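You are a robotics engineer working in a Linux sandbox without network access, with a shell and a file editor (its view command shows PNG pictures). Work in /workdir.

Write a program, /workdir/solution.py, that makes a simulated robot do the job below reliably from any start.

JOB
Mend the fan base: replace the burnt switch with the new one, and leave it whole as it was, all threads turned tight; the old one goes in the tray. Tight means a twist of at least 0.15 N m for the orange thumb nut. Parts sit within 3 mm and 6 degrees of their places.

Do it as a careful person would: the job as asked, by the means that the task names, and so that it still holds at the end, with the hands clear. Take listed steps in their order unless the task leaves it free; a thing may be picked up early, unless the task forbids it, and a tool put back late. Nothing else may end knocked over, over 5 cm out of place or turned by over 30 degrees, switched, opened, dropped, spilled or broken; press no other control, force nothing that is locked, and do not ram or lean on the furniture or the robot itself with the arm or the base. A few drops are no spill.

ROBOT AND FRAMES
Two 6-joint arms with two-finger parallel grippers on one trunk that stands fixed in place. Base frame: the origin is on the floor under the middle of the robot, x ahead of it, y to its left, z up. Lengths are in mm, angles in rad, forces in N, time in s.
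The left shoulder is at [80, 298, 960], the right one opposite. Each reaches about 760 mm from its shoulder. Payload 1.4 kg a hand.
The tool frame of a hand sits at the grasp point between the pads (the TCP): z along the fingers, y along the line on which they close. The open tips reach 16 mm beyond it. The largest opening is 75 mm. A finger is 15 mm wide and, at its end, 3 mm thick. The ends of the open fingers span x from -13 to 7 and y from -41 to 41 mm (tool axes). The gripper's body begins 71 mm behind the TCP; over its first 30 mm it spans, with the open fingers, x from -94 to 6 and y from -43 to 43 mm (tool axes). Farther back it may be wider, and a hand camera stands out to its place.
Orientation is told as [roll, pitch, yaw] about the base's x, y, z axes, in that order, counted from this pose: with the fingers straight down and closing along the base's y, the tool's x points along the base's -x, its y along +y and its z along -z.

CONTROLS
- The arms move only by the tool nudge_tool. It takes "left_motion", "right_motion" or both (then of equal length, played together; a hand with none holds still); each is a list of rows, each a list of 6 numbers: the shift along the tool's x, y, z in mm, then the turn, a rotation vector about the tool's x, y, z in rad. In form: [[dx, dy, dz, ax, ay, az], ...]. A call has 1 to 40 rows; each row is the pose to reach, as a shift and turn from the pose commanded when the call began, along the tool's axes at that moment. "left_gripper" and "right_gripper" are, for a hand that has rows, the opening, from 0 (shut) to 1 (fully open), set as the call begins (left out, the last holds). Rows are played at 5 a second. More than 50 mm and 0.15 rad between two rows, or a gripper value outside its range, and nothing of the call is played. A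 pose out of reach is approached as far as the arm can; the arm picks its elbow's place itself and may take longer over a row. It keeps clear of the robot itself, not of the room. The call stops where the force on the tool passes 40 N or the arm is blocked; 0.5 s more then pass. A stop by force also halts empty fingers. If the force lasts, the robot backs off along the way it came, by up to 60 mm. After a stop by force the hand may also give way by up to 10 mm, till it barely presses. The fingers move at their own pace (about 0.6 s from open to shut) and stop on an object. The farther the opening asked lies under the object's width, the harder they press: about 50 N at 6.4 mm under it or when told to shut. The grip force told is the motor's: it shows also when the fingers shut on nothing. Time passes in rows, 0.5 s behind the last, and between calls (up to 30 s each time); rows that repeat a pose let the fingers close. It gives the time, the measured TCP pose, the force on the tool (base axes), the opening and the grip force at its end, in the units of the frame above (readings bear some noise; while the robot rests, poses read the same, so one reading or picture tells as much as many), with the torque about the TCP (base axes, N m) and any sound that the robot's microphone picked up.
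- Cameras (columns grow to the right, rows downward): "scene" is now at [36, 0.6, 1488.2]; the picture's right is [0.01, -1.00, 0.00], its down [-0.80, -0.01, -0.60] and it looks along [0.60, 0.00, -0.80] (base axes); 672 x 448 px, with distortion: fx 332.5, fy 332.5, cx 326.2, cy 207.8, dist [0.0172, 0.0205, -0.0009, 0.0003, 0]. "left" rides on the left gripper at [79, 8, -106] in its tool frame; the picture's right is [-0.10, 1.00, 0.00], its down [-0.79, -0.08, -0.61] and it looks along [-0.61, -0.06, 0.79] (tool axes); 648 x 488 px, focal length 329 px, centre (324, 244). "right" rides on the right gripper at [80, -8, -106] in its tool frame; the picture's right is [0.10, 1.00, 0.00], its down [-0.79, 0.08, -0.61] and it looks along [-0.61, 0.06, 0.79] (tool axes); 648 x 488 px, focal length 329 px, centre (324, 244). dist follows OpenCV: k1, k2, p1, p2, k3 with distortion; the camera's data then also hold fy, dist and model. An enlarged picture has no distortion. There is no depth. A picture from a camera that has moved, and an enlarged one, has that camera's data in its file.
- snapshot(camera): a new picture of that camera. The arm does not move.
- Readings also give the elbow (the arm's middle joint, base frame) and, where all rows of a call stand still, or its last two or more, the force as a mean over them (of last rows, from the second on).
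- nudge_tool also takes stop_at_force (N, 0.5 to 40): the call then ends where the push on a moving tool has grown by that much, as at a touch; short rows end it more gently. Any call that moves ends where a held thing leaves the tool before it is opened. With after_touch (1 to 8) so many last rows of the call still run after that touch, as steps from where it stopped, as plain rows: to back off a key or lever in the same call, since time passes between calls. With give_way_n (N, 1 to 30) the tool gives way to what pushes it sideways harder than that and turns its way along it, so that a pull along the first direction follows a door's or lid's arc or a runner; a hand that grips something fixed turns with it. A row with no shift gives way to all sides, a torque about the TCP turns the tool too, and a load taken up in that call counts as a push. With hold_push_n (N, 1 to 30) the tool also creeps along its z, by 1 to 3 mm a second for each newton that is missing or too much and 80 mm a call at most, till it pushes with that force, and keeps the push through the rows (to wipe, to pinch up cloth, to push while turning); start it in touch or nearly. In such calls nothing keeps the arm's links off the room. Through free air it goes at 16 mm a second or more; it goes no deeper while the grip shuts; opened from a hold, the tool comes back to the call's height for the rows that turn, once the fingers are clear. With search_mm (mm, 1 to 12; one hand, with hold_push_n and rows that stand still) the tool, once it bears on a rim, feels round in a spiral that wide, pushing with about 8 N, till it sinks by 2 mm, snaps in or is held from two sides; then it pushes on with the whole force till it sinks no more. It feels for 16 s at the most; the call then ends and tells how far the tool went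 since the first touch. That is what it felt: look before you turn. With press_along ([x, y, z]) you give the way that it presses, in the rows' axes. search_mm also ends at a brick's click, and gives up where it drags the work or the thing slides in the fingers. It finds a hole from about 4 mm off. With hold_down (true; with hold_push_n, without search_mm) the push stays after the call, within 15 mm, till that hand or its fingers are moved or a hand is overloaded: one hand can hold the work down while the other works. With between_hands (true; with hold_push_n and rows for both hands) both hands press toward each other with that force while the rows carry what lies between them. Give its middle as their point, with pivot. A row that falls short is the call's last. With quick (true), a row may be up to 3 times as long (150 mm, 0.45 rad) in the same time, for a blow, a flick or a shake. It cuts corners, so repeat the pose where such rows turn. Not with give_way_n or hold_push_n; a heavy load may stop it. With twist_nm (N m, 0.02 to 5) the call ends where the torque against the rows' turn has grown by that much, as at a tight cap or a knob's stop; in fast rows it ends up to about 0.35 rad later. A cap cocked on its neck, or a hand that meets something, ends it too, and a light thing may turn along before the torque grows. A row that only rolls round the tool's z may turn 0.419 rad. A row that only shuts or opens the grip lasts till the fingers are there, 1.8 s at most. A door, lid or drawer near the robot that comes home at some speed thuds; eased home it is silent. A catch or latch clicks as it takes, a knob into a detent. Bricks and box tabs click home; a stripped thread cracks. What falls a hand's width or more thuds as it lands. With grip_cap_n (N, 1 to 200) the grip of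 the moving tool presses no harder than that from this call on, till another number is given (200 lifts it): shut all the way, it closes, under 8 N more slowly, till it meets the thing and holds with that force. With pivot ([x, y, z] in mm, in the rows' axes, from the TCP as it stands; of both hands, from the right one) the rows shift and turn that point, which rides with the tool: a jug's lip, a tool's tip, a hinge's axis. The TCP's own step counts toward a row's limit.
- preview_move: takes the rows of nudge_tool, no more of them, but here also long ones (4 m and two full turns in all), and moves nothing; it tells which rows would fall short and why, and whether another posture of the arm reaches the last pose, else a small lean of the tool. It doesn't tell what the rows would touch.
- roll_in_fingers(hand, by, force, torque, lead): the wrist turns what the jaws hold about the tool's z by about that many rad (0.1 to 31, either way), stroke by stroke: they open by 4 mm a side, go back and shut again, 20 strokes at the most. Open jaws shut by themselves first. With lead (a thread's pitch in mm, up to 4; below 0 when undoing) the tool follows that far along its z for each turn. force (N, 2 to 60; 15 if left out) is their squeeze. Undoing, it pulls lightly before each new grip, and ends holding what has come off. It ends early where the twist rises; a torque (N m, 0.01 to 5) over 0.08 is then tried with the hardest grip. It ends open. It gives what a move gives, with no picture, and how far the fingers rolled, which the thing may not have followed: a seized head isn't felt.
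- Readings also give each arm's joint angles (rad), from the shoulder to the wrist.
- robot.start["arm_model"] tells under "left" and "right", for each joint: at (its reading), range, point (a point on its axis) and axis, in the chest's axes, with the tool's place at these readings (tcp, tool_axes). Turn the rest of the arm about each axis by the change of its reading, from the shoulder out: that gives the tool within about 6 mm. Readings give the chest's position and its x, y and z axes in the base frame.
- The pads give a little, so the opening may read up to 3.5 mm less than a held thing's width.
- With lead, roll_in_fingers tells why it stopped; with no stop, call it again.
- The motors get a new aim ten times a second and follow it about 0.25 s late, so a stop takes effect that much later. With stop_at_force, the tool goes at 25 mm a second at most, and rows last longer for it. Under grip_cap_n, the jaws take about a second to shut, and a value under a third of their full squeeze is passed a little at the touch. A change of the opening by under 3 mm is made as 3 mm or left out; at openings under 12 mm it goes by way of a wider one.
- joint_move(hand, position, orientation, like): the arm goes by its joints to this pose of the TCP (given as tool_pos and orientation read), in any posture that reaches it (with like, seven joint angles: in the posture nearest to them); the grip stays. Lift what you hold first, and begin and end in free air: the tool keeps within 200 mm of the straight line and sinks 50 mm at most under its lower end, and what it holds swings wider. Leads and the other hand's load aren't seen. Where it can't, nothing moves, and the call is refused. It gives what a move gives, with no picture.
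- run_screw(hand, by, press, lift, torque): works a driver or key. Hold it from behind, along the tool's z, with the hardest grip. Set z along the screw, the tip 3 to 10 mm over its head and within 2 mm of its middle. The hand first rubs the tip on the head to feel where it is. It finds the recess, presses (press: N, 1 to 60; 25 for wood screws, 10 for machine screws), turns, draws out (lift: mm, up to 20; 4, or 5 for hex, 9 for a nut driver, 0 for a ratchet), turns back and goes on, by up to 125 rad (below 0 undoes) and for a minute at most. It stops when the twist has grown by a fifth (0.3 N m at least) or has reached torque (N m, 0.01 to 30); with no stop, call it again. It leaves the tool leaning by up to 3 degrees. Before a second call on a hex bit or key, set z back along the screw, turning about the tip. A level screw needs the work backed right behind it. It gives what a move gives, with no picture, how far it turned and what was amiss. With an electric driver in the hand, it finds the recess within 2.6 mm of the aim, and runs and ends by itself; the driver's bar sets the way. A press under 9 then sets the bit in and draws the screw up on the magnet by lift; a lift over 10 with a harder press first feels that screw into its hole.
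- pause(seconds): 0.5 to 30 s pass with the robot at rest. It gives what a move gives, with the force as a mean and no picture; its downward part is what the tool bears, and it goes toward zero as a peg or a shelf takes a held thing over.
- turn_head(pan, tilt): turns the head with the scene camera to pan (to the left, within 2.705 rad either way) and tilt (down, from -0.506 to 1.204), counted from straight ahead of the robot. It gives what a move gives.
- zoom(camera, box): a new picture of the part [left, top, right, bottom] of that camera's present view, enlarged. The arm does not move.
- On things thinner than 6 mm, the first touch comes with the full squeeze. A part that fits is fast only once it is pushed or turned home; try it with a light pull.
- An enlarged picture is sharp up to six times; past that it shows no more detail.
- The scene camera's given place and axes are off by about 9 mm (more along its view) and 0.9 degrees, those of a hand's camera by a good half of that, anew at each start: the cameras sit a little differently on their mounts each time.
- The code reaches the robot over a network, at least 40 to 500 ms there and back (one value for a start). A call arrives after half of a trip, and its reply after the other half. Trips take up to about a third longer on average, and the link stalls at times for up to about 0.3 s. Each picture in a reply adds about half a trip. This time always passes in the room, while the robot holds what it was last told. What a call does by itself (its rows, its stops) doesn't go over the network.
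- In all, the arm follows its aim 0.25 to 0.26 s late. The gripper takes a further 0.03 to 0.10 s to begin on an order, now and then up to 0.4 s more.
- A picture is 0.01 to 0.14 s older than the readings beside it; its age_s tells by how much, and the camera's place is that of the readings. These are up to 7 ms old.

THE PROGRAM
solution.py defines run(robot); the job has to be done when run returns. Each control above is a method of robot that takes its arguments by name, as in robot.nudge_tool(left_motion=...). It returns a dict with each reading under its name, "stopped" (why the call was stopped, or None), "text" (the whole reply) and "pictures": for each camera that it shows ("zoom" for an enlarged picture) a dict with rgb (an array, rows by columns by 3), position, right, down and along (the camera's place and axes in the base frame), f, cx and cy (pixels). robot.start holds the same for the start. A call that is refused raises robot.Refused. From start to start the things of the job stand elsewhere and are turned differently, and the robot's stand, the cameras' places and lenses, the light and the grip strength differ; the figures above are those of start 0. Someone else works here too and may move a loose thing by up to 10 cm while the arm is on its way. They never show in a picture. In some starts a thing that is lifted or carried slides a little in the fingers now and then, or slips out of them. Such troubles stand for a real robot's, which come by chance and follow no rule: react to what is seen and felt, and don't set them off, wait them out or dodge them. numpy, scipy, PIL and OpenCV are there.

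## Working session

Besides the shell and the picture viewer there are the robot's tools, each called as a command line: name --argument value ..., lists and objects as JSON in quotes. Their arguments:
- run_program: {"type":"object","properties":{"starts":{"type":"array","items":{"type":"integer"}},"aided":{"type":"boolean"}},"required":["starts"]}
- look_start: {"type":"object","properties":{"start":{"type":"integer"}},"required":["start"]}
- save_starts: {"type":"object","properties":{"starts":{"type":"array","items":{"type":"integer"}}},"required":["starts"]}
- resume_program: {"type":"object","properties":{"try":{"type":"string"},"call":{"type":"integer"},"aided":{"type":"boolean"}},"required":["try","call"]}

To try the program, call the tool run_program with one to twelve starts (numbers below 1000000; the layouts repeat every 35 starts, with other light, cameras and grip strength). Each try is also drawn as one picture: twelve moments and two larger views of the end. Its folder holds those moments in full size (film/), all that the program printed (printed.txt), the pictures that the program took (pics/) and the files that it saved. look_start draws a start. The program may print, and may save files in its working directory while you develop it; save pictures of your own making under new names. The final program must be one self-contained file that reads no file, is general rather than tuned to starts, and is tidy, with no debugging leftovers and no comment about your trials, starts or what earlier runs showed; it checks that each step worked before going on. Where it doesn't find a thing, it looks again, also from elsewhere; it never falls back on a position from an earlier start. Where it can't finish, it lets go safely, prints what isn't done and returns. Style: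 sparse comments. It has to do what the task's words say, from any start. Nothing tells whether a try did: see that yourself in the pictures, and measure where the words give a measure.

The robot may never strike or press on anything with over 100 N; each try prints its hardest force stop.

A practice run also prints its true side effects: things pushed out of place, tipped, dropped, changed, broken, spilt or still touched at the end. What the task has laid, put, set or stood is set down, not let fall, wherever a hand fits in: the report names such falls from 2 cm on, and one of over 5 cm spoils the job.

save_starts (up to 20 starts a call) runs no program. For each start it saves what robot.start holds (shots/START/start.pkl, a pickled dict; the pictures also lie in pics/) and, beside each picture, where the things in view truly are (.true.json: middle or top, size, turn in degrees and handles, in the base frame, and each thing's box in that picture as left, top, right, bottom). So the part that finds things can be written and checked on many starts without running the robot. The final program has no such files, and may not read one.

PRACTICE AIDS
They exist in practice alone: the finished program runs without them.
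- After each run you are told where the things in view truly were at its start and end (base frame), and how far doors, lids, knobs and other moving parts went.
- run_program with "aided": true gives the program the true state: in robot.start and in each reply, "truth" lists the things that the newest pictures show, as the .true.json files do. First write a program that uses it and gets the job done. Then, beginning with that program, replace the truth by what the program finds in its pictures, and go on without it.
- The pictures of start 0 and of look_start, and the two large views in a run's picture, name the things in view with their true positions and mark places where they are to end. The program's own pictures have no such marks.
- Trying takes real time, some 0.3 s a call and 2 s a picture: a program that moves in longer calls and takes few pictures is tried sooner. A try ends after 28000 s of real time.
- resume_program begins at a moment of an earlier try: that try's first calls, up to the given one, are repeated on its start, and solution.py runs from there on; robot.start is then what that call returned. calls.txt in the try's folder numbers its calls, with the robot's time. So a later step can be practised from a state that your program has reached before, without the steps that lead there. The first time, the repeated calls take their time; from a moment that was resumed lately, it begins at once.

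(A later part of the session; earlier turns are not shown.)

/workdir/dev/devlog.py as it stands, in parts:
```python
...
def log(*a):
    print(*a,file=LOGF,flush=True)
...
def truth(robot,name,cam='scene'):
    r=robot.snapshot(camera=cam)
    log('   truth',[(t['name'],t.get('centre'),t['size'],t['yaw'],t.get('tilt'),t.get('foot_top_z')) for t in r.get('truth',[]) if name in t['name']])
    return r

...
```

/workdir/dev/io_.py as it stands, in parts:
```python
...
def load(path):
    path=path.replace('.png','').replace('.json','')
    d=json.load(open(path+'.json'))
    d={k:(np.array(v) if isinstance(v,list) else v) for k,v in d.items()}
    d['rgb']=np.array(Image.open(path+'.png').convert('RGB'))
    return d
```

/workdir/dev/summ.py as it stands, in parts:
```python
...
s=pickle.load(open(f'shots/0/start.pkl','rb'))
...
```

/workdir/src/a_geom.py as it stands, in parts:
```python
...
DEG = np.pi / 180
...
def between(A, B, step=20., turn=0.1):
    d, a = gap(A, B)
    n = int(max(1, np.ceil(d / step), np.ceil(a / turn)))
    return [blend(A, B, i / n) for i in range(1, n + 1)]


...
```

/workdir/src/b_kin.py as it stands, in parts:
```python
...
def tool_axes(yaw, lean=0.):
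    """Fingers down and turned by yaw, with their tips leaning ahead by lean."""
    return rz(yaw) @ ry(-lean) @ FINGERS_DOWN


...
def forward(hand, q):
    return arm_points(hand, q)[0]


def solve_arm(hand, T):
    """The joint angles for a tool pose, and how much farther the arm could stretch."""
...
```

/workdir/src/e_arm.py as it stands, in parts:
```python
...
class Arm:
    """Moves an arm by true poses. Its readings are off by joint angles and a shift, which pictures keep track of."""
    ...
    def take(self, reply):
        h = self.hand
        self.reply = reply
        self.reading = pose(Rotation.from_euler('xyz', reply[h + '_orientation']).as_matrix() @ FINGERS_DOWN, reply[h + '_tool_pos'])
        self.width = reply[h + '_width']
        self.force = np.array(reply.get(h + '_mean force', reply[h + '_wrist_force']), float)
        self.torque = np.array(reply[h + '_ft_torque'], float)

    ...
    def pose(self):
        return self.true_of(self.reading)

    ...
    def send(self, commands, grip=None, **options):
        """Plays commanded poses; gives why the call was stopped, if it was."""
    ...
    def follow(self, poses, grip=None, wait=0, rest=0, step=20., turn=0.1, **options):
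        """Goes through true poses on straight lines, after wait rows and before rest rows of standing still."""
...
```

```bash
cd /workdir && cat dev/devlog.py dev/main.py dev/lib.py dev/m2.py dev/io_.py dev/mont.py dev/mk.sh
```

```text
import pickle, time
np.set_printoptions(precision=2,suppress=True,linewidth=220)
LOGF=open('log.txt','w')
FDEV=[np.eye(4)]
def log(*a):
    print(*a,file=LOGF,flush=True)
def rel(T):
    D=inv(FDEV[0])@T
    return D[:3,3]
def trace(kind,arm,*a):
    if kind=='send':
        r=arm.reply
        extra={k:v for k,v in r.items() if not k.startswith(('left_','right_','chest','head','truth','text','pictures')) and k!='t' and v is not None and 'joints allow' not in k}
        log(f"  {r['t']:.1f} {arm.hand[0]} n{a[0]} g{a[1]}",'at',rel(arm.pose).round(1),'lag',(arm.reading[:3,3]-arm.cmd[:3,3]).round(1),np.degrees(rotvec(arm.reading[:3,:3]@arm.cmd[:3,:3].T)).round(1),'F',arm.force.round(1),'M',arm.torque,'w',arm.width,r[arm.hand+'_finger_force'],a[2] or '',extra or '')
    elif kind=='sight':
        view,fit,exp=a
        d=inv(view.cam@fit.T)@view.cam@exp
        tool=arm.true_of(view.reading); new=view.cam@exp@inv(fit.T)@inv(arm.mount)
        log('  sight',arm.hand[0],round(fit.share,2),fit.count,'change',(new[:3,3]-tool[:3,3]).round(1),np.degrees(rotvec(new[:3,:3]@tool[:3,:3].T)).round(2),'at',rel(new).round(1))
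def truth(robot,name,cam='scene'):
    r=robot.snapshot(camera=cam)
    log('   truth',[(t['name'],t.get('centre'),t['size'],t['yaw'],t.get('tilt'),t.get('foot_top_z')) for t in r.get('truth',[]) if name in t['name']])
    return r

def save_state(name,obj):
    import copy
    pickle.dump(obj,open(name+'.pkl','wb'))
def arm_state(A):
    return {k:v for k,v in A.__dict__.items() if k not in('robot','reply')}
def run(robot):
    arms=[Arm(robot,h) for h in ('left','right')]
    for A in arms:
        s=SIDE[A.hand]
        T=pose(tool_axes(s*45*DEG),[240,s*480,1050])
        q0=A.joints_for(A.pose); q1=A.joints_for(T)
        up=pose(A.pose[:3,:3],np.r_[A.pose[:2,3],1016]); 
        if A.pose[2,3]<1000: up=pose(A.pose[:3,:3],[330,s*300,1016])
        q0=A.joints_for(up)
        A.follow([up]+[forward(A.hand,q0+(q1-q0)*t) for t in np.linspace(0,1,8)[1:]],step=45,turn=.14,rest=2)
    r=robot.snapshot(camera='scene'); log(r.get('truth'))
    import json; json.dump(r.get('truth'),open('truth.json','w'))
    if abs(robot.start['left_tool_pos'][0]-326.6)<0.3:
        A=arms[0]
        def ok(T):
            r=robot.preview_move(left_motion=[untwist(inv(A.cmd)@P).tolist() for P in (pose(T[:3,:3],[330,T[1,3],1000]),pose(T[:3,:3],[330,T[1,3],T[2,3]]),T)])
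            return r
        for y in (100,300,560):
          for yaw,lean in ((0,0),(-90,0),(-45,-30)):
            if y==560 and yaw==-90: yaw=90
            for z in (760,820,900):
                r=ok(pose(tool_axes(yaw*DEG,lean*DEG),[100,y,z])); log(y,yaw,lean,z,r['text'].replace('\n',' | ')[:420])
        log({k:v for k,v in r.items() if k!='pictures'})
import sys,glob,json,pickle; sys.path.insert(0,'/workdir/dev')
for _f in sorted(glob.glob('/workdir/src/*.py')): exec(compile(open(_f).read(),_f,'exec'))
from io_ import load
from PIL import Image
np.set_printoptions(precision=2,suppress=True,linewidth=200)
def trace(*a,**k): pass
def log(*a): print(*a)
def draw(view,e,T,sc=2,col=(255,0,255),img=None,r=14):
    if img is None: img=cv2.resize(view.rgb,None,fx=sc,fy=sc,interpolation=cv2.INTER_CUBIC)
    if e is None: return img
    uv=view.project(apply(T,e.P if hasattr(e,'P') else e))
    for u in uv:
        if np.abs(u).max()<1e4: cv2.circle(img,tuple(int(x) for x in np.round(((u+0.5)*sc-0.5)*16)),r,col,-1,cv2.LINE_AA,4)
    return img
def sheet(ims,cols,path='/workdir/dev/a.png'):
    h=max(i.shape[0] for i in ims); w=max(i.shape[1] for i in ims)
    W=np.zeros((h*((len(ims)+cols-1)//cols),w*cols,3),np.uint8)
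    for j,i in enumerate(ims): W[h*(j//cols):h*(j//cols)+i.shape[0],w*(j%cols):w*(j%cols)+i.shape[1]]=i
    Image.fromarray(W).save(path)
def ortho(view,T,z,box,sc=5):
    """plane z of the model frame; picture: up = +x, left = +y"""
    x0,x1,y0,y1=box
    ys=y1-(np.arange(int((y1-y0)*sc))+.5)/sc; xs=x1-(np.arange(int((x1-x0)*sc))+.5)/sc
    Y,X=np.meshgrid(ys,xs); uv=view.project(apply(T,np.dstack([X,Y,0*X+z]))).astype(np.float32)
    im=cv2.remap(view.rgb,uv[...,0],uv[...,1],cv2.INTER_CUBIC)
    st=10
    for x in range(int(np.ceil(x0/st))*st,int(x1)+1,st):
        for y in range(int(np.ceil(y0/st))*st,int(y1)+1,st):
            cv2.circle(im,(int((y1-y)*sc),int((x1-x)*sc)),2 if (x or y) else 4,(0,255,255),-1)
    return im
def ba(views,Ts,model,par,free,reaches,group=None,fix=False,prior=0.02,verbose=True):
    """model(par)->Edges, blockers ; Ts model->camera; views of one group share a pose change"""
    Ts=[T.copy() for T in Ts]; par=dict(par); model=frozen(model)
    grp=list(range(len(views))) if group is None else group
    n=max(grp)+1; nf=len(free)
    for reach in reaches:
        e,B=model(par)
        K=[v.shows(apply(T,e.P),placed(B,T)) for v,T in zip(views,Ts)]
        M=[match_edges(v,e.only(k),T,reach*min(max(1,v.f/329/1.5),3)) if k.sum() else None for v,T,k in zip(views,Ts,K)]
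        for it in range(3):
            e=model(par)[0]; es=[model({**par,k:par[k]+1e-3})[0] for k in free]
            H=np.zeros((6*n+nf,)*2); g=np.zeros(6*n+nf); allr=[]
            for i,(v,T,k,m) in enumerate(zip(views,Ts,K,M)):
                if m is None: allr.append([0]); continue
                q,nn,w=m
                f=lambda P,TT:((v.project(apply(TT,P[k]))-q)*nn).sum(1)
                r=f(e.P,T); J=[]
                for j in range(6):
                    x=np.zeros(6); x[j]=1e-3 if j<3 else 1e-5
                    J.append((f(e.P,T@twist(x))-r)/x[j])
                for e2 in es: J.append((f(e2.P,T)-r)/1e-3 if len(e2.P)==len(e.P) else 0*r)
                J=np.array(J).T
                ww=w/(1+(r/max(0.4,reach/4)/max(1,v.f/329/2))**2)**2
                idx=np.r_[6*grp[i]:6*grp[i]+6,6*n:6*n+nf]
                H[np.ix_(idx,idx)]+=J.T@(J*ww[:,None]); g[idx]+=J.T@(ww*r); allr.append(r[w>0])
            H+=np.diag(np.r_[np.tile([1e9 if fix else 1e-2]*3+[1e13 if fix else 100]*3,n),[prior]*nf])
            x=-np.linalg.solve(H,g)
            Ts=[T@twist(x[6*grp[i]:6*grp[i]+6]) for i,T in enumerate(Ts)]
            for k,dx in zip(free,x[6*n:]): par[k]+=dx
    if verbose:
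        sd=np.sqrt(np.diag(np.linalg.inv(H))[6*n:])*0.4
        print('med res',np.array([np.median(np.abs(r)) for r in allr]))
        print(', '.join(f'{k}={par[k]:.2f}({s:.2f})' for k,s in zip(free,sd)))
    return Ts,par
class FakeRobot:
    def __init__(s,start): s.start=start
def arm_from(path,hand='left'):
    A=Arm(FakeRobot(pickle.load(open('/workdir/shots/4/start.pkl','rb'))),hand); A.__dict__.update(pickle.load(open(path,'rb'))); return A
def handview(A,path,width):
    v=View(load(path)); v.reading=v.told@inv(TOLD_MOUNT[A.hand]); v.cam=A.true_of(v.reading)@A.mount
    v.hand=placed(hand_solids(width),inv(A.mount)); return v

def frozen(model):
    ns=[]
    def m(p):
        old=Edges.line; i=[0]
        def line(self,a,b,high=(0,0,0),layer='grey',n=8):
            if i[0]>=len(ns): ns.append(n)
            i[0]+=1
            return old(self,a,b,high,layer,ns[i[0]-1])
        Edges.line=line
        try: return model(p)
        finally: Edges.line=old
    return m
exec(open('/workdir/dev/lib.py').read())
A=arm_from('runs/011_start4/arm.pkl'); T0=pickle.load(open('dev/m1.pkl','rb'))
V={k:handview(A,f'runs/{k[0]}_start4/pics/{k[1]}_'+('zoom' if k[0]=='011' and k[1]%4==2 else 'left'),75) for k in T0}
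def base(p):
    e=Edges().loop(outline(90,100,81,20),1,'pale').loop(outline(p['ix'],p['iy'],81,p['ic']),-1,'pale').loop(outline(105,135,12),1,'warm',8)
    for sx in (1,-1):
        for sy in (1,-1): e.ring(np.array([sx*p['px'],sy*p['py'],p['pz']]),p['pr'],1,'pale',16)
        e.ring(np.array([sx*p['px'],-sx*p['py'],p['sz']]),p['sr'],0,'grey',12)
    return e
P=dict(ix=87,iy=97,ic=18.24,px=56,py=68,pz=76,pr=6,sz=88,sr=2.5,cx=42,cy=58,cz=63,hx=33,hy=46,hr=3.6,lx=8.5,ly=40,lz=115.1,bx=12,by=48.5,bz=115,wx=15.5,wy=52,wz=74)
def m1(p):
    e=base(p).loop(outline(p['cx'],p['cy'],p['cz']),0,'grey').loop(outline(p['lx'],p['ly'],p['lz']),1,'warm').loop(outline(p['wx'],p['wy'],p['wz']),0,'grey')
    for s in (1,-1): e.ring(np.array([s*p['hx'],s*p['hy'],p['cz']]),p['hr'],0,'grey',12)
    return e,[block(86,96,20,22,cut=18),block(11.8,48.3,63,114.5)]
ks=[k for k in V if k[0]=='010']
Ts,P=ba([V[k] for k in ks],[T0[k] for k in ks],m1,P,[k for k in P if k not in('bx','by','bz')],[4,3,2,2,2])
ims=[draw(V[k],m1(P)[0],T,2)[:700] for k,T in list(zip(ks,Ts))[:2]]
P.update(qx=33,qy=46,qz=60,qr=5.3,ex=23,ey=55,ez=27,ex0=0,ey0=0,tx=8,ty=11,ty0=-4,tz=55,sx=9.5,sy=12.5,sy0=-4,sz2=40,ky=18,kz=45,kr=5,gr=1.3,gz=70)
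def m2(p):
    e=base(p).loop(outline(p['ex'],p['ey'],p['ez'],0,(p['ex0'],p['ey0'])),1,'red')
    for sx in (1,-1):
        for sy in (1,-1): e.ring(np.array([sx*p['qx'],sy*p['qy'],p['qz']]),p['qr'],0,'grey',16)
    return e,[block(86,96,20,22,cut=18),block(8,11,40,54,(0,-4))]
ks=[k for k in V if k[0]=='011']
P.update(ez=28)
grp=[(k[1]-408)//4 for k in ks]
Ts,P=ba([V[k] for k in ks],[T0[k] for k in ks],m2,P,'ex ey ez ex0 ey0'.split(),[20,14,8,6],grp,True)
Ts,P=ba([V[k] for k in ks],Ts,m2,P,'ex ey ez ex0 ey0 qx qy qz qr px py pz pr'.split(),[4,3,2,2],grp)
pickle.dump((dict(zip(ks,Ts)),P),open('dev/m2.pkl','wb'))
ims+=[draw(V[k],m2(P)[0],T,2)[:700] for k,T in list(zip(ks,Ts))[:2]]
sheet([cv2.resize(i,None,fx=.6,fy=.6,interpolation=cv2.INTER_AREA) for i in ims],2)
import json, numpy as np
from PIL import Image
def load(path):
    path=path.replace('.png','').replace('.json','')
    d=json.load(open(path+'.json'))
    d={k:(np.array(v) if isinstance(v,list) else v) for k,v in d.items()}
    d['rgb']=np.array(Image.open(path+'.png').convert('RGB'))
    return d
import sys
from PIL import Image, ImageDraw
# mont.py out cols scale files...
out,cols,sc=sys.argv[1],int(sys.argv[2]),float(sys.argv[3]); fs=sys.argv[4:]
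ims=[Image.open(f).convert('RGB') for f in fs]
w=int(max(i.width for i in ims)*sc); h=int(max(i.height for i in ims)*sc)
W=Image.new('RGB',(w*cols,h*((len(ims)+cols-1)//cols)))
for j,im in enumerate(ims):
    im=im.resize((int(im.width*sc),int(im.height*sc)),Image.LANCZOS)
    ImageDraw.Draw(im).text((3,3),fs[j].split('/')[-1],fill=(255,255,0))
    W.paste(im,(w*(j%cols),h*(j//cols)))
W.save(out)
cd /workdir; cat src/*.py dev/devlog.py dev/main.py > solution.py
```

```bash
cd /workdir && ls runs && ls runs/012_start4/pics | grep png | tr '\n' ' ' | head -c 3000; python3 dev/mont.py dev/a.png 3 0.8 $(for k in 428 431 434 437 440 445 449 454 458; do ls runs/012_start4/pics/${k}_*.png; done)
```

```text
003_start0
004_start4
005_start4
006_start4
007_start1
007_start17
007_start4
007_start5
008_start4
009_start4
010_start4
011_start4
012_start4
013_start0
013_start10
013_start11
013_start15
013_start16
013_start17
013_start18
013_start21
013_start26
013_start3
013_start5
013_start7
338_left.png 340_left.png 352_left.png 354_left.png 359_left.png 363_left.png 365_left.png 371_left.png 372_scene.png 376_left.png 379_left.png 380_scene.png 382_left.png 386_left.png 390_left.png 391_left.png 392_zoom.png 394_left.png 395_zoom.png 406_left.png 407_zoom.png 409_left.png 410_left.png 411_zoom.png 412_left.png 423_left.png 424_zoom.png 425_left.png 427_left.png 428_zoom.png 430_left.png 431_zoom.png 433_left.png 434_zoom.png 436_left.png 437_zoom.png 439_left.png 440_zoom.png 443_left.png 444_left.png 445_zoom.png 447_left.png 448_left.png 449_zoom.png 452_left.png 453_left.png 454_zoom.png 456_left.png 457_left.png 458_zoom.png 459_left.png 
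```

View /workdir/dev/a.png

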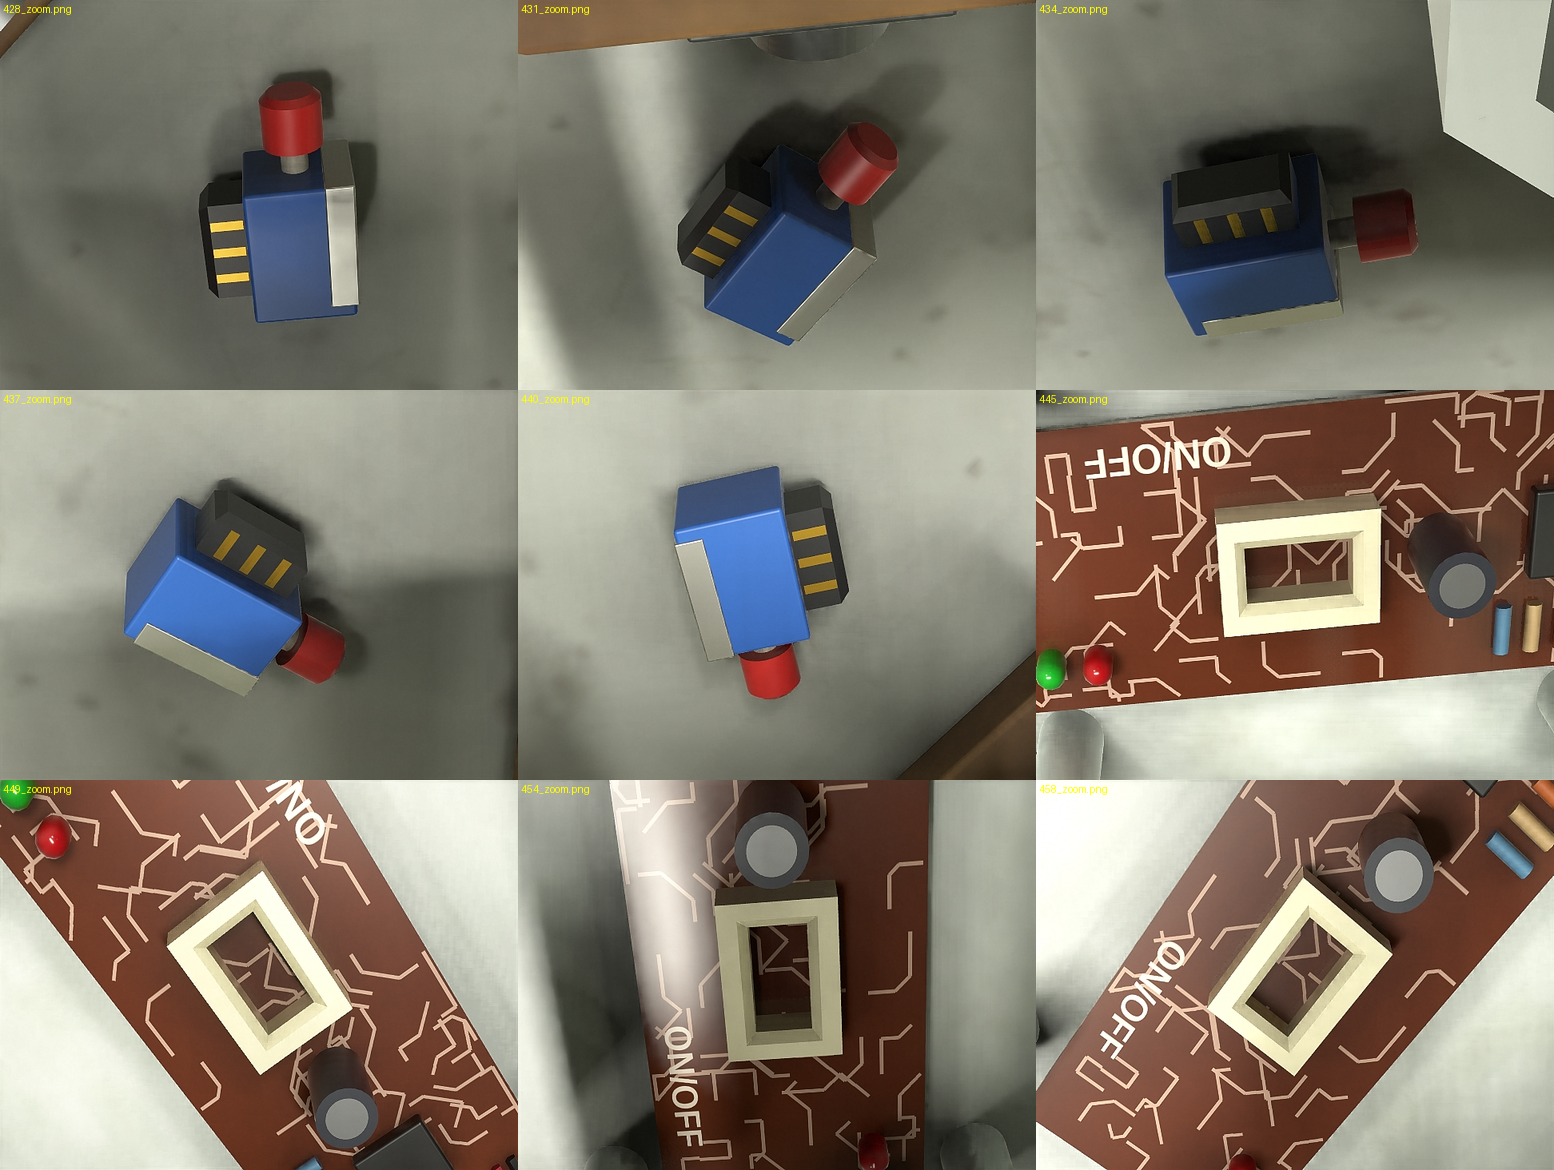

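View /workdir/start0/pics/000_scene.png

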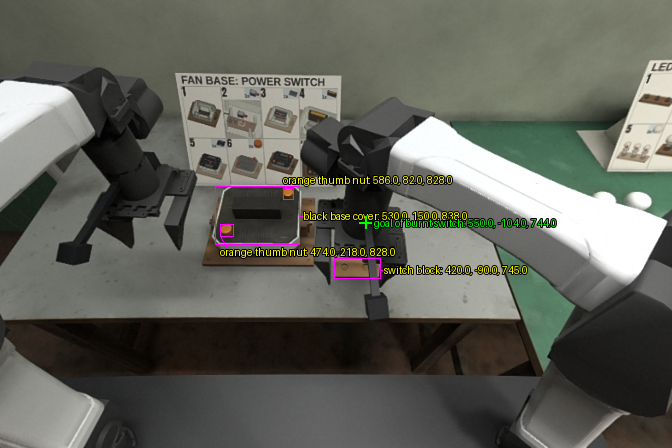

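```bash
cd /workdir && cat runs/013_start4/truth.json 2>/dev/null; python3 - <<'E'
import json,glob,numpy as np
for d in sorted(glob.glob('runs/013_start*'),key=lambda s:int(s.split('start')[1])):
    t=json.load(open(d+'/truth.json'))
    print(d,[(x['name'],x.get('centre'),x['size'],x['yaw'],x.get('tilt')) for x in t if 'new' in x['name']])
print(json.dumps(t)[:3000])
E
cat dev/summ.py; ls runs/013_start0 shots/0 shots/0/pics
```

```text
runs/013_start0 [('new switch', [526.0, -195.0, 748.0], [34.0, 16.0, 23.0], 176.0, 90)]
runs/013_start3 [('new switch', [398.0, 57.0, 752.0], [34.0, 16.0, 23.0], 0.0, 118)]
runs/013_start5 [('new switch', [193.0, -272.0, 748.0], [34.0, 16.0, 23.0], -147.0, 90)]
runs/013_start7 []
runs/013_start10 [('new switch', [340.0, 9.0, 748.0], [34.0, 16.0, 23.0], 88.0, 90)]
runs/013_start11 [('new switch', [225.0, -146.0, 748.0], [34.0, 16.0, 23.0], -124.0, 90)]
runs/013_start15 [('new switch', [212.0, 95.0, 748.0], [34.0, 16.0, 23.0], 142.0, 90)]
runs/013_start16 [('new switch', [258.0, -300.0, 748.0], [34.0, 16.0, 23.0], 135.0, 90)]
runs/013_start17 [('new switch', [311.0, -256.0, 753.0], [34.0, 16.0, 23.0], -3.0, 90)]
runs/013_start18 [('new switch', [571.0, -133.0, 748.0], [34.0, 16.0, 23.0], -83.0, 90)]
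runs/013_start21 [('new switch', [481.0, -10.0, 748.0], [34.0, 16.0, 23.0], 121.0, 90)]
runs/013_start26 [('new switch', [242.0, -56.0, 748.0], [34.0, 16.0, 23.0], -172.0, 90)]
[{"name": "black base cover", "centre": [410.0, -127.0, 838.0], "size": [191.0, 171.0, 45.0], "yaw": -135.0, "tilt": 0, "foot_top_z": [816.0, 861.0]}, {"name": "new switch", "centre": [242.0, -56.0, 748.0], "size": [34.0, 16.0, 23.0], "yaw": -172.0, "tilt": 90, "foot_top_z": [740.0, 756.0]}, {"name": "orange thumb nut", "centre": [419.0, -40.0, 828.0], "size": [26.0, 26.0, 15.0], "yaw": -135.0, "tilt": 0, "foot_top_z": [820.0, 835.0]}, {"name": "orange thumb nut", "centre": [402.0, -215.0, 828.0], "size": [26.0, 26.0, 15.0], "yaw": -135.0, "tilt": 0, "foot_top_z": [820.0, 835.0]}, {"name": "scrap", "top": [262.0, -403.0, 744.0], "size": [114.0, 84.0], "yaw": -135.0}, {"name": "tray", "centre": [262.0, -403.0, 754.0], "size": [120.0, 90.0, 28.0], "yaw": -135.0, "tilt": 0, "foot_top_z": [740.0, 768.0]}, {"name": "leaflet", "centre": [577.0, -375.0, 873.0], "size": [420.0, 193.0, 265.0], "yaw": -141.0, "tilt": 0, "foot_top_z": [740.0, 1005.0]}, {"name": "switch block", "centre": [163.0, -219.0, 745.0], "size": [110.0, 50.0, 11.0], "yaw": -135.0, "tilt": 0, "foot_top_z": [740.0, 751.0]}]
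import json,pickle,glob,sys
from PIL import Image
import numpy as np
ids=sorted(int(p.split('/')[1]) for p in glob.glob('shots/*'))
for i in ids:
    T=json.load(open(f'shots/{i}/pics/000_scene.true.json'))['things']
    s=pickle.load(open(f'shots/{i}/start.pkl','rb'))
    print(i, s['left_tool_pos'], s['right_tool_pos'], s['chest position'])
    for t in T: print('    ',t['name'],t.get('centre',t.get('top')),t['size'],t['yaw'],t.get('tilt'))
for k in range(0,len(ids),12):
    ims=[Image.open(f'shots/{i}/pics/000_scene.png') for i in ids[k:k+12]]
    W=Image.new('RGB',(672*3,448*4))
    for j,im in enumerate(ims): W.paste(im,(672*(j%3),448*(j//3)))
    W.save(f'dev/scenes{k//12}.png')
s=pickle.load(open(f'shots/0/start.pkl','rb'))
for k,v in s.items():
    if k!='pictures': print(k,repr(v))
print({k:(v if k!='rgb' else v.shape) for k,v in s['pictures']['scene'].items()})
runs/013_start0:
calls.txt
film
film.png
log.txt
pics
printed.txt
solution.py
truth.json

shots/0:
pics
start.pkl

shots/0/pics:
000_left.json
000_left.png
000_left.true.json
000_right.json
000_right.png
000_right.true.json
000_scene.json
000_scene.png
000_scene.true.json
```

```bash
cd /workdir && python3 dev/mont.py dev/a.png 3 0.9 runs/013_start{0,3,5,7,16,17}/pics/003_scene.png
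```

```text
Traceback (most recent call last):
  File "/workdir/dev/mont.py", line 5, in <module>
    ims=[Image.open(f).convert('RGB') for f in fs]
         ~~~~~~~~~~^^^
FileNotFoundError: [Errno 2] No such file or directory: 'runs/013_start17/pics/003_scene.png'
```

View /workdir/dev/a.png

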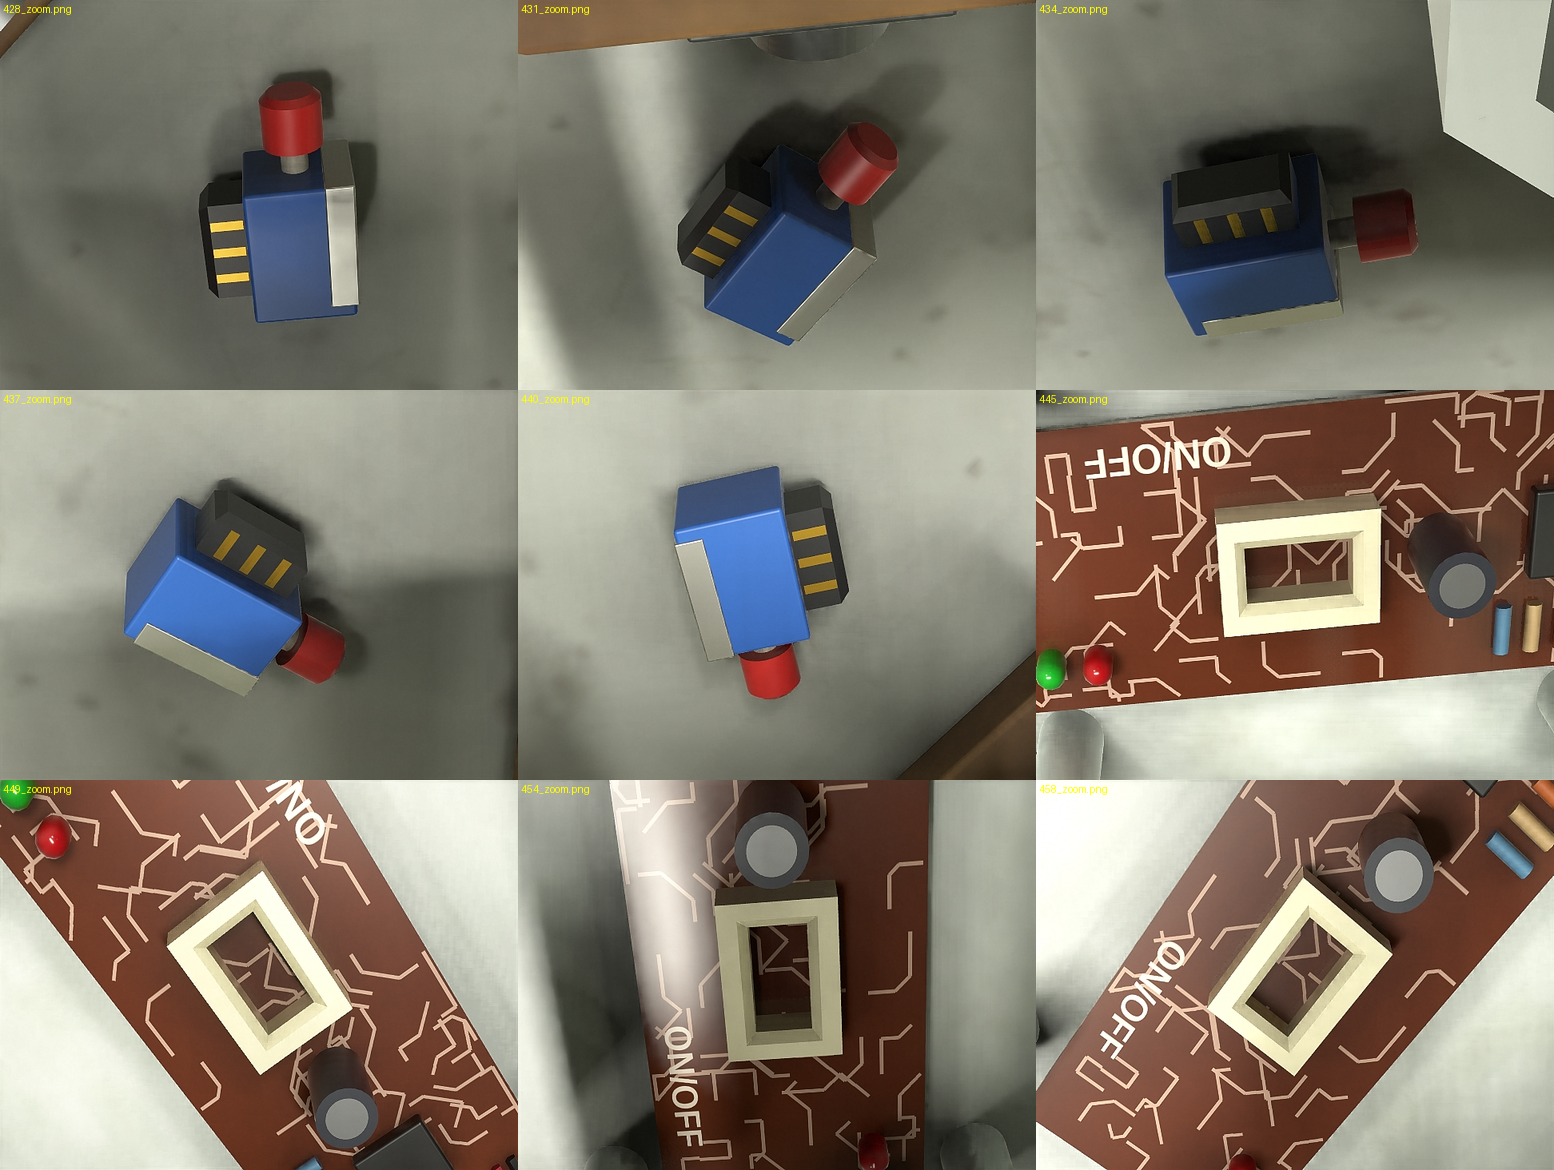

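```bash
cd /workdir && python3 dev/mont.py dev/a.png 3 0.9 $(for k in 0 3 5 7 16 17; do ls runs/013_start$k/pics/*_scene.png | tail -1; done)
```

```text
(no output)
```

View /workdir/dev/a.png

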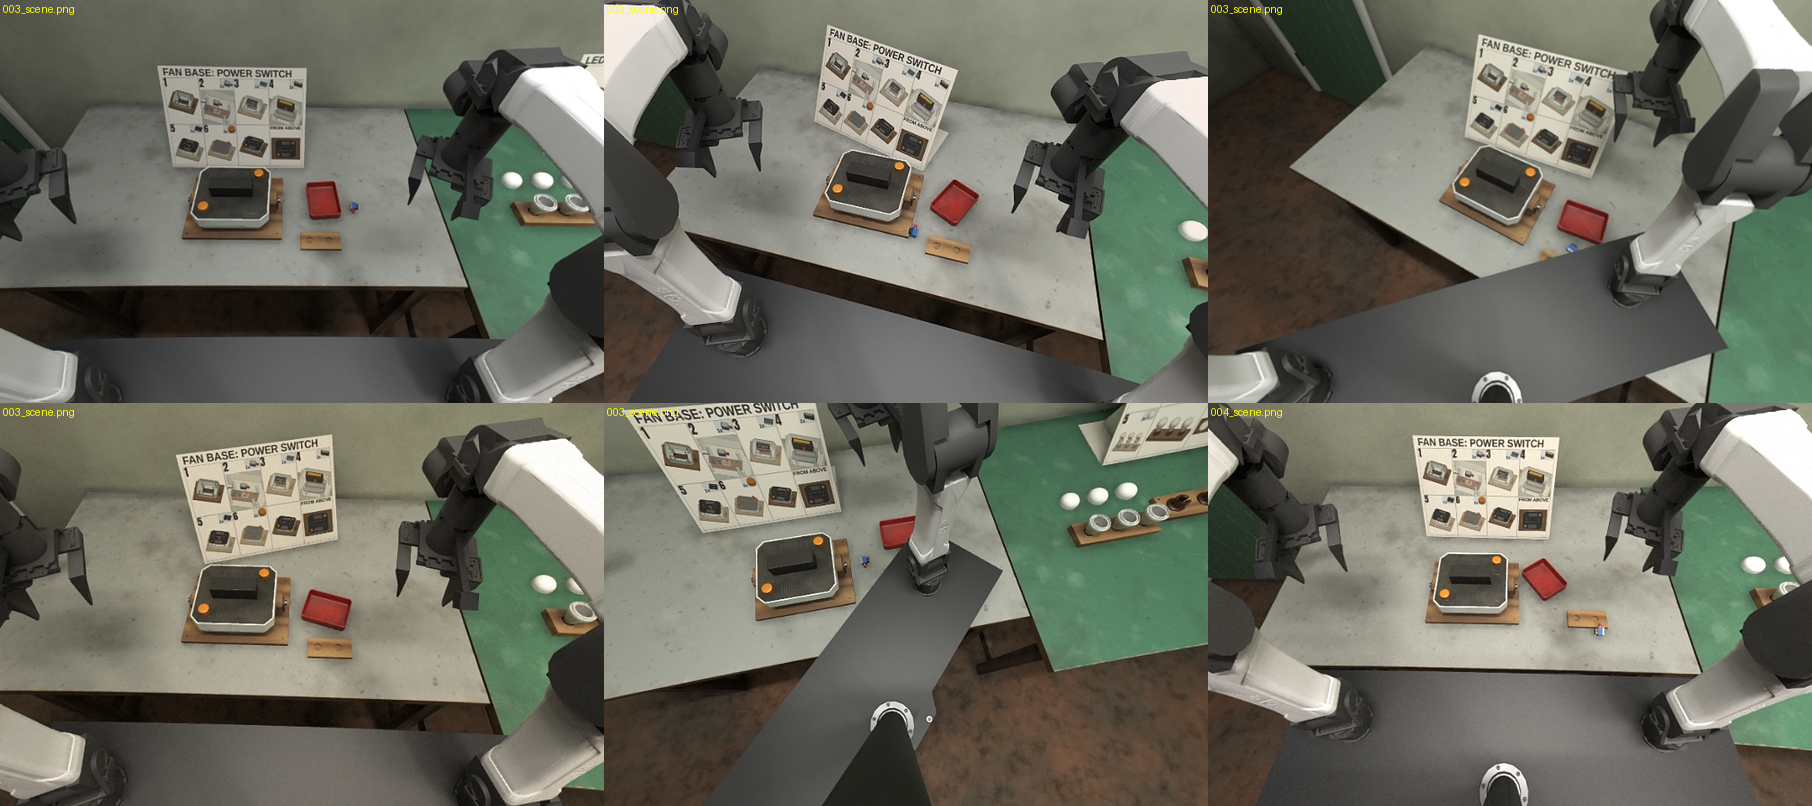

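```bash
cd /workdir && sed -n '/^def run/,$p' runs/009_start4/solution.py | head -80; grep -n "def nutpose" -A8 runs/009_start4/solution.py; grep -n "stopped\|heard" runs/009_start4/log.txt | cut -c1-260 | head; tail -12 runs/009_start4/log.txt | cut -c1-200; cat dev/models.py
```

```text
def run(robot):
    t0=time.time()
    F=pose(None,[380,150,740]); FDEV[0]=F
    A=Arm(robot,'left')
    A.mount,sh=find_mount(View(robot.start['pictures']['left']),'left',75); log(A.mount[:3,3],sh)
    look=lambda B=BLOCK:A.sight(A.picture(),BASE_EDGES,F,B)
    A.follow([pose(tool_axes(0),[330,200,930])],rest=2,step=30); look()
    for n,lean,y0,y1,park in (((-56,68),20*DEG,-60,60,(-150,150)),((56,-68),25*DEG,-110,-20,(-150,100))):
        T=nutpose(F,n,y0*DEG,lean,25); A.follow([shift(z=50)@T,T],grip=40,rest=2); look()
        T=nutpose(F,n,y0*DEG,lean); A.follow([T],rest=1); look(); A.settle(T)
        turned=0
        for k in range(30):
            log('stroke',k,turned,time.time()-t0)
            A.grip(0,grip_cap_n=20)
            dz=turned/360
            A.follow([nutpose(F,n,y*DEG,lean,dz) for y in np.linspace(y0,y1,16)[1:]],turn=0.149,rest=1)
            turned+=y1-y0
            T=A.pose
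            A.send([shift(z=6)@A.cmd]*2); up=A.pose[2,3]-T[2,3]; log('up',up)
            if k%3==0 or up>3.5: truth(robot,'nut')
            if up>3.5: break
            A.send([shift(z=-6)@A.cmd]*1)
            A.follow([nutpose(F,n,y*DEG,lean,turned/360) for y in np.linspace(y1,y0,16)[1:]],grip=40,wait=3,turn=0.149,rest=1)
        A.follow([shift(z=25)@A.pose],rest=1); look(); A.picture([224,140,440,300])
        A.follow([shift(z=40)@A.pose],rest=1)
        T=nutpose(F,park,y1*DEG,lean,-80+1)
        A.follow([shift(z=150)@T,shift(z=15)@T],rest=2); look(); A.picture([224,140,440,300])
        for z in (6,3,0,-3,-6):
            A.follow([shift(z=z)@T],rest=2)
            if A.force[2]>6: break
        A.grip(40); A.follow([shift(z=25)@T],rest=1); A.picture([224,140,440,300]); truth(robot,'nut')
        A.follow([shift(z=150)@T])
    T=F@pose(tool_axes(0),[-30,0,190]); A.follow([T],grip=75,rest=2); look()
    save_state('arm',arm_state(A)); log('end',time.time()-t0)
637:def nutpose(F,n,yaw,lean,dz=0,z0=86):
638-    R=tool_axes(yaw,lean); G=np.array([1,0,9.])
639-    zz=z0+7*np.cos(lean)+5.5*np.sin(lean)+dz
640-    return pose(R,apply(F,[n[0],n[1],zz])-R@G)
641-def run(robot):
642-    t0=time.time()
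643-    F=pose(None,[380,150,740]); FDEV[0]=F
644-    A=Arm(robot,'left')
645-    A.mount,sh=find_mount(View(robot.start['pictures']['left']),'left',75); log(A.mount[:3,3],sh)
370:  596.5 l n2 g40 at [-124.8   82.4  176.2] lag [-0.2  0.   0. ] [ 0.  -0.  -0.1] F [ 0.9 -0.5  0.2] M [0.01 0.   0.04] w 39.9 0.1  {'heard': 'thud'}
371:  597.3 l n8 gNone at [-124.8   82.4  176.1] lag [0. 0. 0.] [0. 0. 0.] F [ 1.  -0.9  0.3] M [-0.01 -0.04  0.01] w 39.9 0.1  {'left hand out of reach, approached as far as the arm can': "row 1 (row 1: the arm would meet the robot's body; short by 19.0 mm an
  592.1 l n10 gNone at [-124.5   82.2  176.3] lag [0. 0. 0.] [0. 0. 0.] F [1.3 0.6 0.5] M [0.03 0.   0.04] w 25.0 16.1  {'left hand out of reach, approached as far as the arm can': "row 1 (row 1: the 
  592.9 l n10 gNone at [-124.5   82.2  176.3] lag [0. 0. 0.] [0. 0. 0.] F [ 0.9 -1.   0.3] M [ 0.04 -0.04  0.  ] w 25.0 16.3  {'left hand out of reach, approached as far as the arm can': "row 1 (row 1
  593.7 l n10 gNone at [-124.6   82.2  176.3] lag [0. 0. 0.] [0. 0. 0.] F [ 0.8 -1.2  0. ] M [0.01 0.01 0.  ] w 25.0 16.8  {'left hand out of reach, approached as far as the arm can': "row 1 (row 1: t
  594.5 l n10 gNone at [-124.6   82.2  176.2] lag [0. 0. 0.] [0. 0. 0.] F [ 0.9 -0.7  0.9] M [0.02 0.01 0.03] w 25.0 16.4  {'left hand out of reach, approached as far as the arm can': "row 1 (row 1: t
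  595.3 l n11 gNone at [-124.5   82.4  176.2] lag [0. 0. 0.] [0. 0. 0.] F [ 0.4 -0.7  0.7] M [ 0.01 -0.05  0.08] w 25.0 16.4  {'left hand out of reach, approached as far as the arm can': "row 1 (row 1
  596.5 l n2 g40 at [-124.8   82.4  176.2] lag [-0.2  0.   0. ] [ 0.  -0.  -0.1] F [ 0.9 -0.5  0.2] M [0.01 0.   0.04] w 39.9 0.1  {'heard': 'thud'}
  597.3 l n8 gNone at [-124.8   82.4  176.1] lag [0. 0. 0.] [0. 0. 0.] F [ 1.  -0.9  0.3] M [-0.01 -0.04  0.01] w 39.9 0.1  {'left hand out of reach, approached as far as the arm can': "row 1 (row 1: 
   truth [('orange thumb nut', [229.0, 299.0, 748.0], [26.0, 26.0, 15.0], 14.0, 0, [740.0, 755.0]), ('orange thumb nut', [167.0, 452.0, 14.0], [26.0, 26.0, 15.0], -148.0, 83, [-1.0, 29.0])]
  598.4 l n2 gNone at [-124.9   82.4  176.1] lag [0. 0. 0.] [0. 0. 0.] F [ 1.9 -0.2  1.2] M [ 0.01 -0.04  0.05] w 39.9 0.1  {'left hand out of reach, approached as far as the arm can': "row 1 (row 1: 
  600.8 l n9 g75 at [-31.4   0.7 188.9] lag [-1.4  0.7 -1.1] [ 0.2 -0.2 -0.8] F [-1.4  0.9 -0.1] M [ 0.02 -0.04  0.  ] w 75.0 0.0  
  sight l 0.89 334 change [2.1 1.1 1.6] [ 0.   -0.23  0.3 ] at [-29.    1.  190.5]
end 605.7476892471313


def finger_edges(width):
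    e, w = Edges(), width / 2
    for s in (1, -1):
        def at(x, y, z):
            return [x, s * (w + y), z]
        out = np.array([0, s, 0])
        e.line(at(5.9, 3.45, 13), at(5.85, 6.88, -6), out, n=10).line(at(6.23, 8.51, -13), at(6.21, 19.86, -40), out, n=14)
        e.line(at(6.57, 0.03, 17.13), at(-4.64, -0.06, 17.09), -out, n=5).line(at(-4.64, -0.06, 17.09), at(-17.05, 0.01, 4), -out, n=8)
        e.line(at(-17.05, 0.01, 4), at(-31.94, 0.94, -13), -out, n=12).line(at(6.57, 0.3, 16), at(6.57, 2.2, 16), UP, n=3)
    return e


def find_mount(view, told, width):
    """Where the hand camera truly sits in the tool frame, from the outline of the fingers."""
    e = finger_edges(width)
    tries = grid_moves(span(14, 1), span(14, 1), span(21, 3)) @ inv(told)
    T = tries[score_poses(view, e, tries).argmax()]
    T, share, _ = fit_edges(view, e, T, [4, 3, 2, 2], (6, 6, 6, .008, .008, .008))
    return inv(T), share
```

```bash
cd /workdir && cut -c1-330 runs/013_start0/log.txt | tail -30; ls runs/009_start4/pics | grep png | tr '\n' ' '; ls runs/010_start4/pics runs/011_start4/pics | grep png | tr '\n' ' '
```

```text
  4.0 r n17 gNone at [ 346.1 -264.7 1028.8] lag [0. 0. 0.] [0. 0. 0.] F [1.6 0.2 1.9] M [-0.05 -0.01  0.  ] w 75.0 0.2  {'right hand out of reach, approached as far as the arm can': 'row 8 (row 8: joint 4 at its end (1 is at the shoulder); short by 21.0 mm and 0.035 rad)'}
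[{'name': 'black base cover', 'centre': [530.0, 150.0, 838.0], 'size': [191.0, 171.0, 45.0], 'yaw': -90.0, 'tilt': 0, 'foot_top_z': [816.0, 861.0]}, {'name': 'new switch', 'centre': [526.0, -195.0, 748.0], 'size': [34.0, 16.0, 23.0], 'yaw': 176.0, 'tilt': 90, 'foot_top_z': [740.0, 756.0]}, {'name': 'orange thumb nut', 'centre': 
100 0 0 760 left hand would fall short: row 3 (row 3: the arm would meet the robot's body; short by 78.0 mm and 0.0 rad; no clear posture reaches the last pose from here)
100 0 0 820 left hand would fall short: row 3 (row 3: the arm would meet the robot's body; short by 76.0 mm and 0.0 rad; no clear posture reaches the last pose from here)
100 0 0 900 every row is in reach
100 -90 0 760 left hand would fall short: row 3 (row 3: the arm would meet the robot's body; short by 132.0 mm and 0.0 rad; no clear posture reaches the last pose from here)
100 -90 0 820 left hand would fall short: row 3 (row 3: the arm would meet the robot's body; short by 120.0 mm and 0.0 rad; no clear posture reaches the last pose from here)
100 -90 0 900 every row is in reach
100 -45 -30 760 left hand would fall short: row 1, 2, 3 (row 1: joint 4 at its end (1 is at the shoulder); short by 293.0 mm and 1.292 rad; no clear posture reaches the last pose from here)
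100 -45 -30 820 left hand would fall short: row 1, 2, 3 (row 1: joint 4 at its end (1 is at the shoulder); short by 293.0 mm and 1.292 rad; no clear posture reaches the last pose from here)
100 -45 -30 900 left hand would fall short: row 1, 2, 3 (row 1: joint 4 at its end (1 is at the shoulder); short by 293.0 mm and 1.292 rad; another posture of the arm reaches the last pose)
300 0 0 760 left hand would fall short: row 3 (row 3: the arm would meet the robot's body; short by 108.0 mm and 0.0 rad; no clear posture reaches the last pose from here)
300 0 0 820 left hand would fall short: row 3 (row 3: the arm would meet the robot's body; short by 129.0 mm and 0.0 rad; no clear posture reaches the last pose from here)
300 0 0 900 left hand would fall short: row 3 (row 3: the arm would meet the robot's body; short by 113.0 mm and 0.0 rad; no clear posture reaches the last pose from here)
300 -90 0 760 left hand would fall short: row 3 (row 3: the arm would meet the robot's body; short by 130.0 mm and 0.0 rad; no clear posture reaches the last pose from here)
300 -90 0 820 left hand would fall short: row 3 (row 3: the arm would meet the robot's body; short by 118.0 mm and 0.0 rad; no clear posture reaches the last pose from here)
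300 -90 0 900 left hand would fall short: row 3 (row 3: the arm would meet the robot's body; short by 91.0 mm and 0.0 rad; no clear posture reaches the last pose from here)
300 -45 -30 760 left hand would fall short: row 1, 2, 3 (row 1: joint 4 at its end (1 is at the shoulder); short by 106.0 mm and 1.292 rad; no clear posture reaches the last pose from here)
300 -45 -30 820 left hand would fall short: row 1, 2, 3 (row 1: joint 4 at its end (1 is at the shoulder); short by 106.0 mm and 1.292 rad; no clear posture reaches the last pose from here)
300 -45 -30 900 left hand would fall short: row 1, 2, 3 (row 1: joint 4 at its end (1 is at the shoulder); short by 106.0 mm and 1.292 rad; no clear posture reaches the last pose from here)
560 0 0 760 left hand would fall short: row 1 (row 1: joint 4 at its end (1 is at the shoulder); short by 20.0 mm and 0.052 rad; another posture of the arm reaches the last pose)
560 0 0 820 left hand would fall short: row 1 (row 1: joint 4 at its end (1 is at the shoulder); short by 20.0 mm and 0.052 rad; another posture of the arm reaches the last pose)
560 0 0 900 left hand would fall short: row 1 (row 1: joint 4 at its end (1 is at the shoulder); short by 20.0 mm and 0.052 rad; another posture of the arm reaches the last pose)
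560 90 0 760 left hand would fall short: row 1 (row 1: joint 4 at its end (1 is at the shoulder); short by 12.0 mm and 0.07 rad; another posture of the arm reaches the last pose)
560 90 0 820 left hand would fall short: row 1 (row 1: joint 4 at its end (1 is at the shoulder); short by 12.0 mm and 0.07 rad; another posture of the arm reaches the last pose)
560 90 0 900 left hand would fall short: row 1 (row 1: joint 4 at its end (1 is at the shoulder); short by 12.0 mm and 0.07 rad; another posture of the arm reaches the last pose)
560 -45 -30 760 left hand would fall short: row 1 (row 1: joint 4 at its end (1 is at the shoulder); short by 157.0 mm and 1.292 rad; another posture of the arm reaches the last pose)
560 -45 -30 820 left hand would fall short: row 1 (row 1: joint 4 at its end (1 is at the shoulder); short by 157.0 mm and 1.292 rad; another posture of the arm reaches the last pose)
560 -45 -30 900 left hand would fall short: row 1, 2 (row 1: joint 4 at its end (1 is at the shoulder); short by 157.0 mm and 1.292 rad; another posture of the arm reaches the last pose)
{'stopped': None, 'text': 'left hand would fall short: row 1, 2 (row 1: joint 4 at its end (1 is at the shoulder); short by 157.0 mm and 1.292 rad; another posture of the arm reaches the last pose)', 'left hand would fall short': 'row 1, 2 (row 1: joint 4 at its end (1 is at the shoulder); short by 157.0 mm and 1.292 rad; anothe
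000_left.png 000_right.png 000_scene.png 002_left.png 005_left.png 007_left.png 014_scene.png 036_scene.png 058_scene.png 080_scene.png 099_scene.png 118_scene.png 137_scene.png 139_left.png 140_zoom.png 143_left.png 144_zoom.png 153_zoom.png 154_scene.png 157_left.png 159_left.png 168_scene.png 186_scene.png 204_scene.png 221_scene.png 238_scene.png 255_scene.png 272_scene.png 289_scene.png 306_scene.png 312_scene.png 314_left.png 315_zoom.png 318_left.png 319_zoom.png 327_zoom.png 328_scene.png 331_left.png 337_left.png 339_left.png 341_left.png 346_left.png 352_left.png 354_left.png 356_scene.png 357_left.png 358_zoom.png 360_left.png 367_scene.png 368_zoom.png 370_left.png 372_left.png 374_left.png 376_left.png 378_left.png 379_left.png 338_left.png 340_left.png 356_left.png 360_left.png 362_left.png 364_left.png 365_scene.png 369_left.png 373_left.png 375_left.png 377_left.png 379_left.png 381_left.png 383_left.png 387_left.png 389_left.png 392_left.png 393_scene.png 395_left.png 403_left.png 406_scene.png 408_left.png 409_left.png 410_zoom.png 412_left.png 413_left.png 414_zoom.png 416_left.png 417_left.png 418_zoom.png 420_left.png 421_left.png 422_zoom.png 424_left.png 425_left.png 426_zoom.png 428_left.png 429_left.png 430_zoom.png 431_left.png 
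```

```bash
cd /workdir && cat > dev/main.py <<'E'
def run(robot):
    rng=np.random.default_rng(1)
    A=Arm(robot,'left'); h='left'
    rows=[]
    for T in (pose(tool_axes(0),[400,200,960]),pose(tool_axes(-60*DEG,20*DEG),[540,120,960])):
        A.follow([T],rest=2)
        q0=solve_arm(h,A.cmd)[0]; q=q0.copy()
        for k in range(45):
            s=rng.choice([0.003,0.008,0.02,0.04])
            q=q+rng.normal(size=6)*s*np.array([1,1,1,2,2,2])-0.1*(q-q0)
            rest=int(rng.choice([0,2]))
            A.send(between(A.cmd,forward(h,q))+[forward(h,q)]*rest)
            rows.append(np.r_[solve_arm(h,A.cmd)[0],solve_arm(h,A.reading)[0],A.force,A.torque,rest,A.reply['t']])
            if k%9==8:
                A.take(robot.pause(seconds=2))
                rows.append(np.r_[solve_arm(h,A.cmd)[0],solve_arm(h,A.reading)[0],A.force,A.torque,9,A.reply['t']])
    np.save('rows.npy',rows)
    r=A.reply
    t0=time.time()
    r=robot.joint_move(hand=h,position=r['left_tool_pos'],orientation=r['left_orientation'],like=r['left_joint angles'])
    log('joint_move',time.time()-t0,A.reading[:3,3],r['left_tool_pos'],r['text'][:300])
E
sh dev/mk.sh
```

```text
(no output)
```

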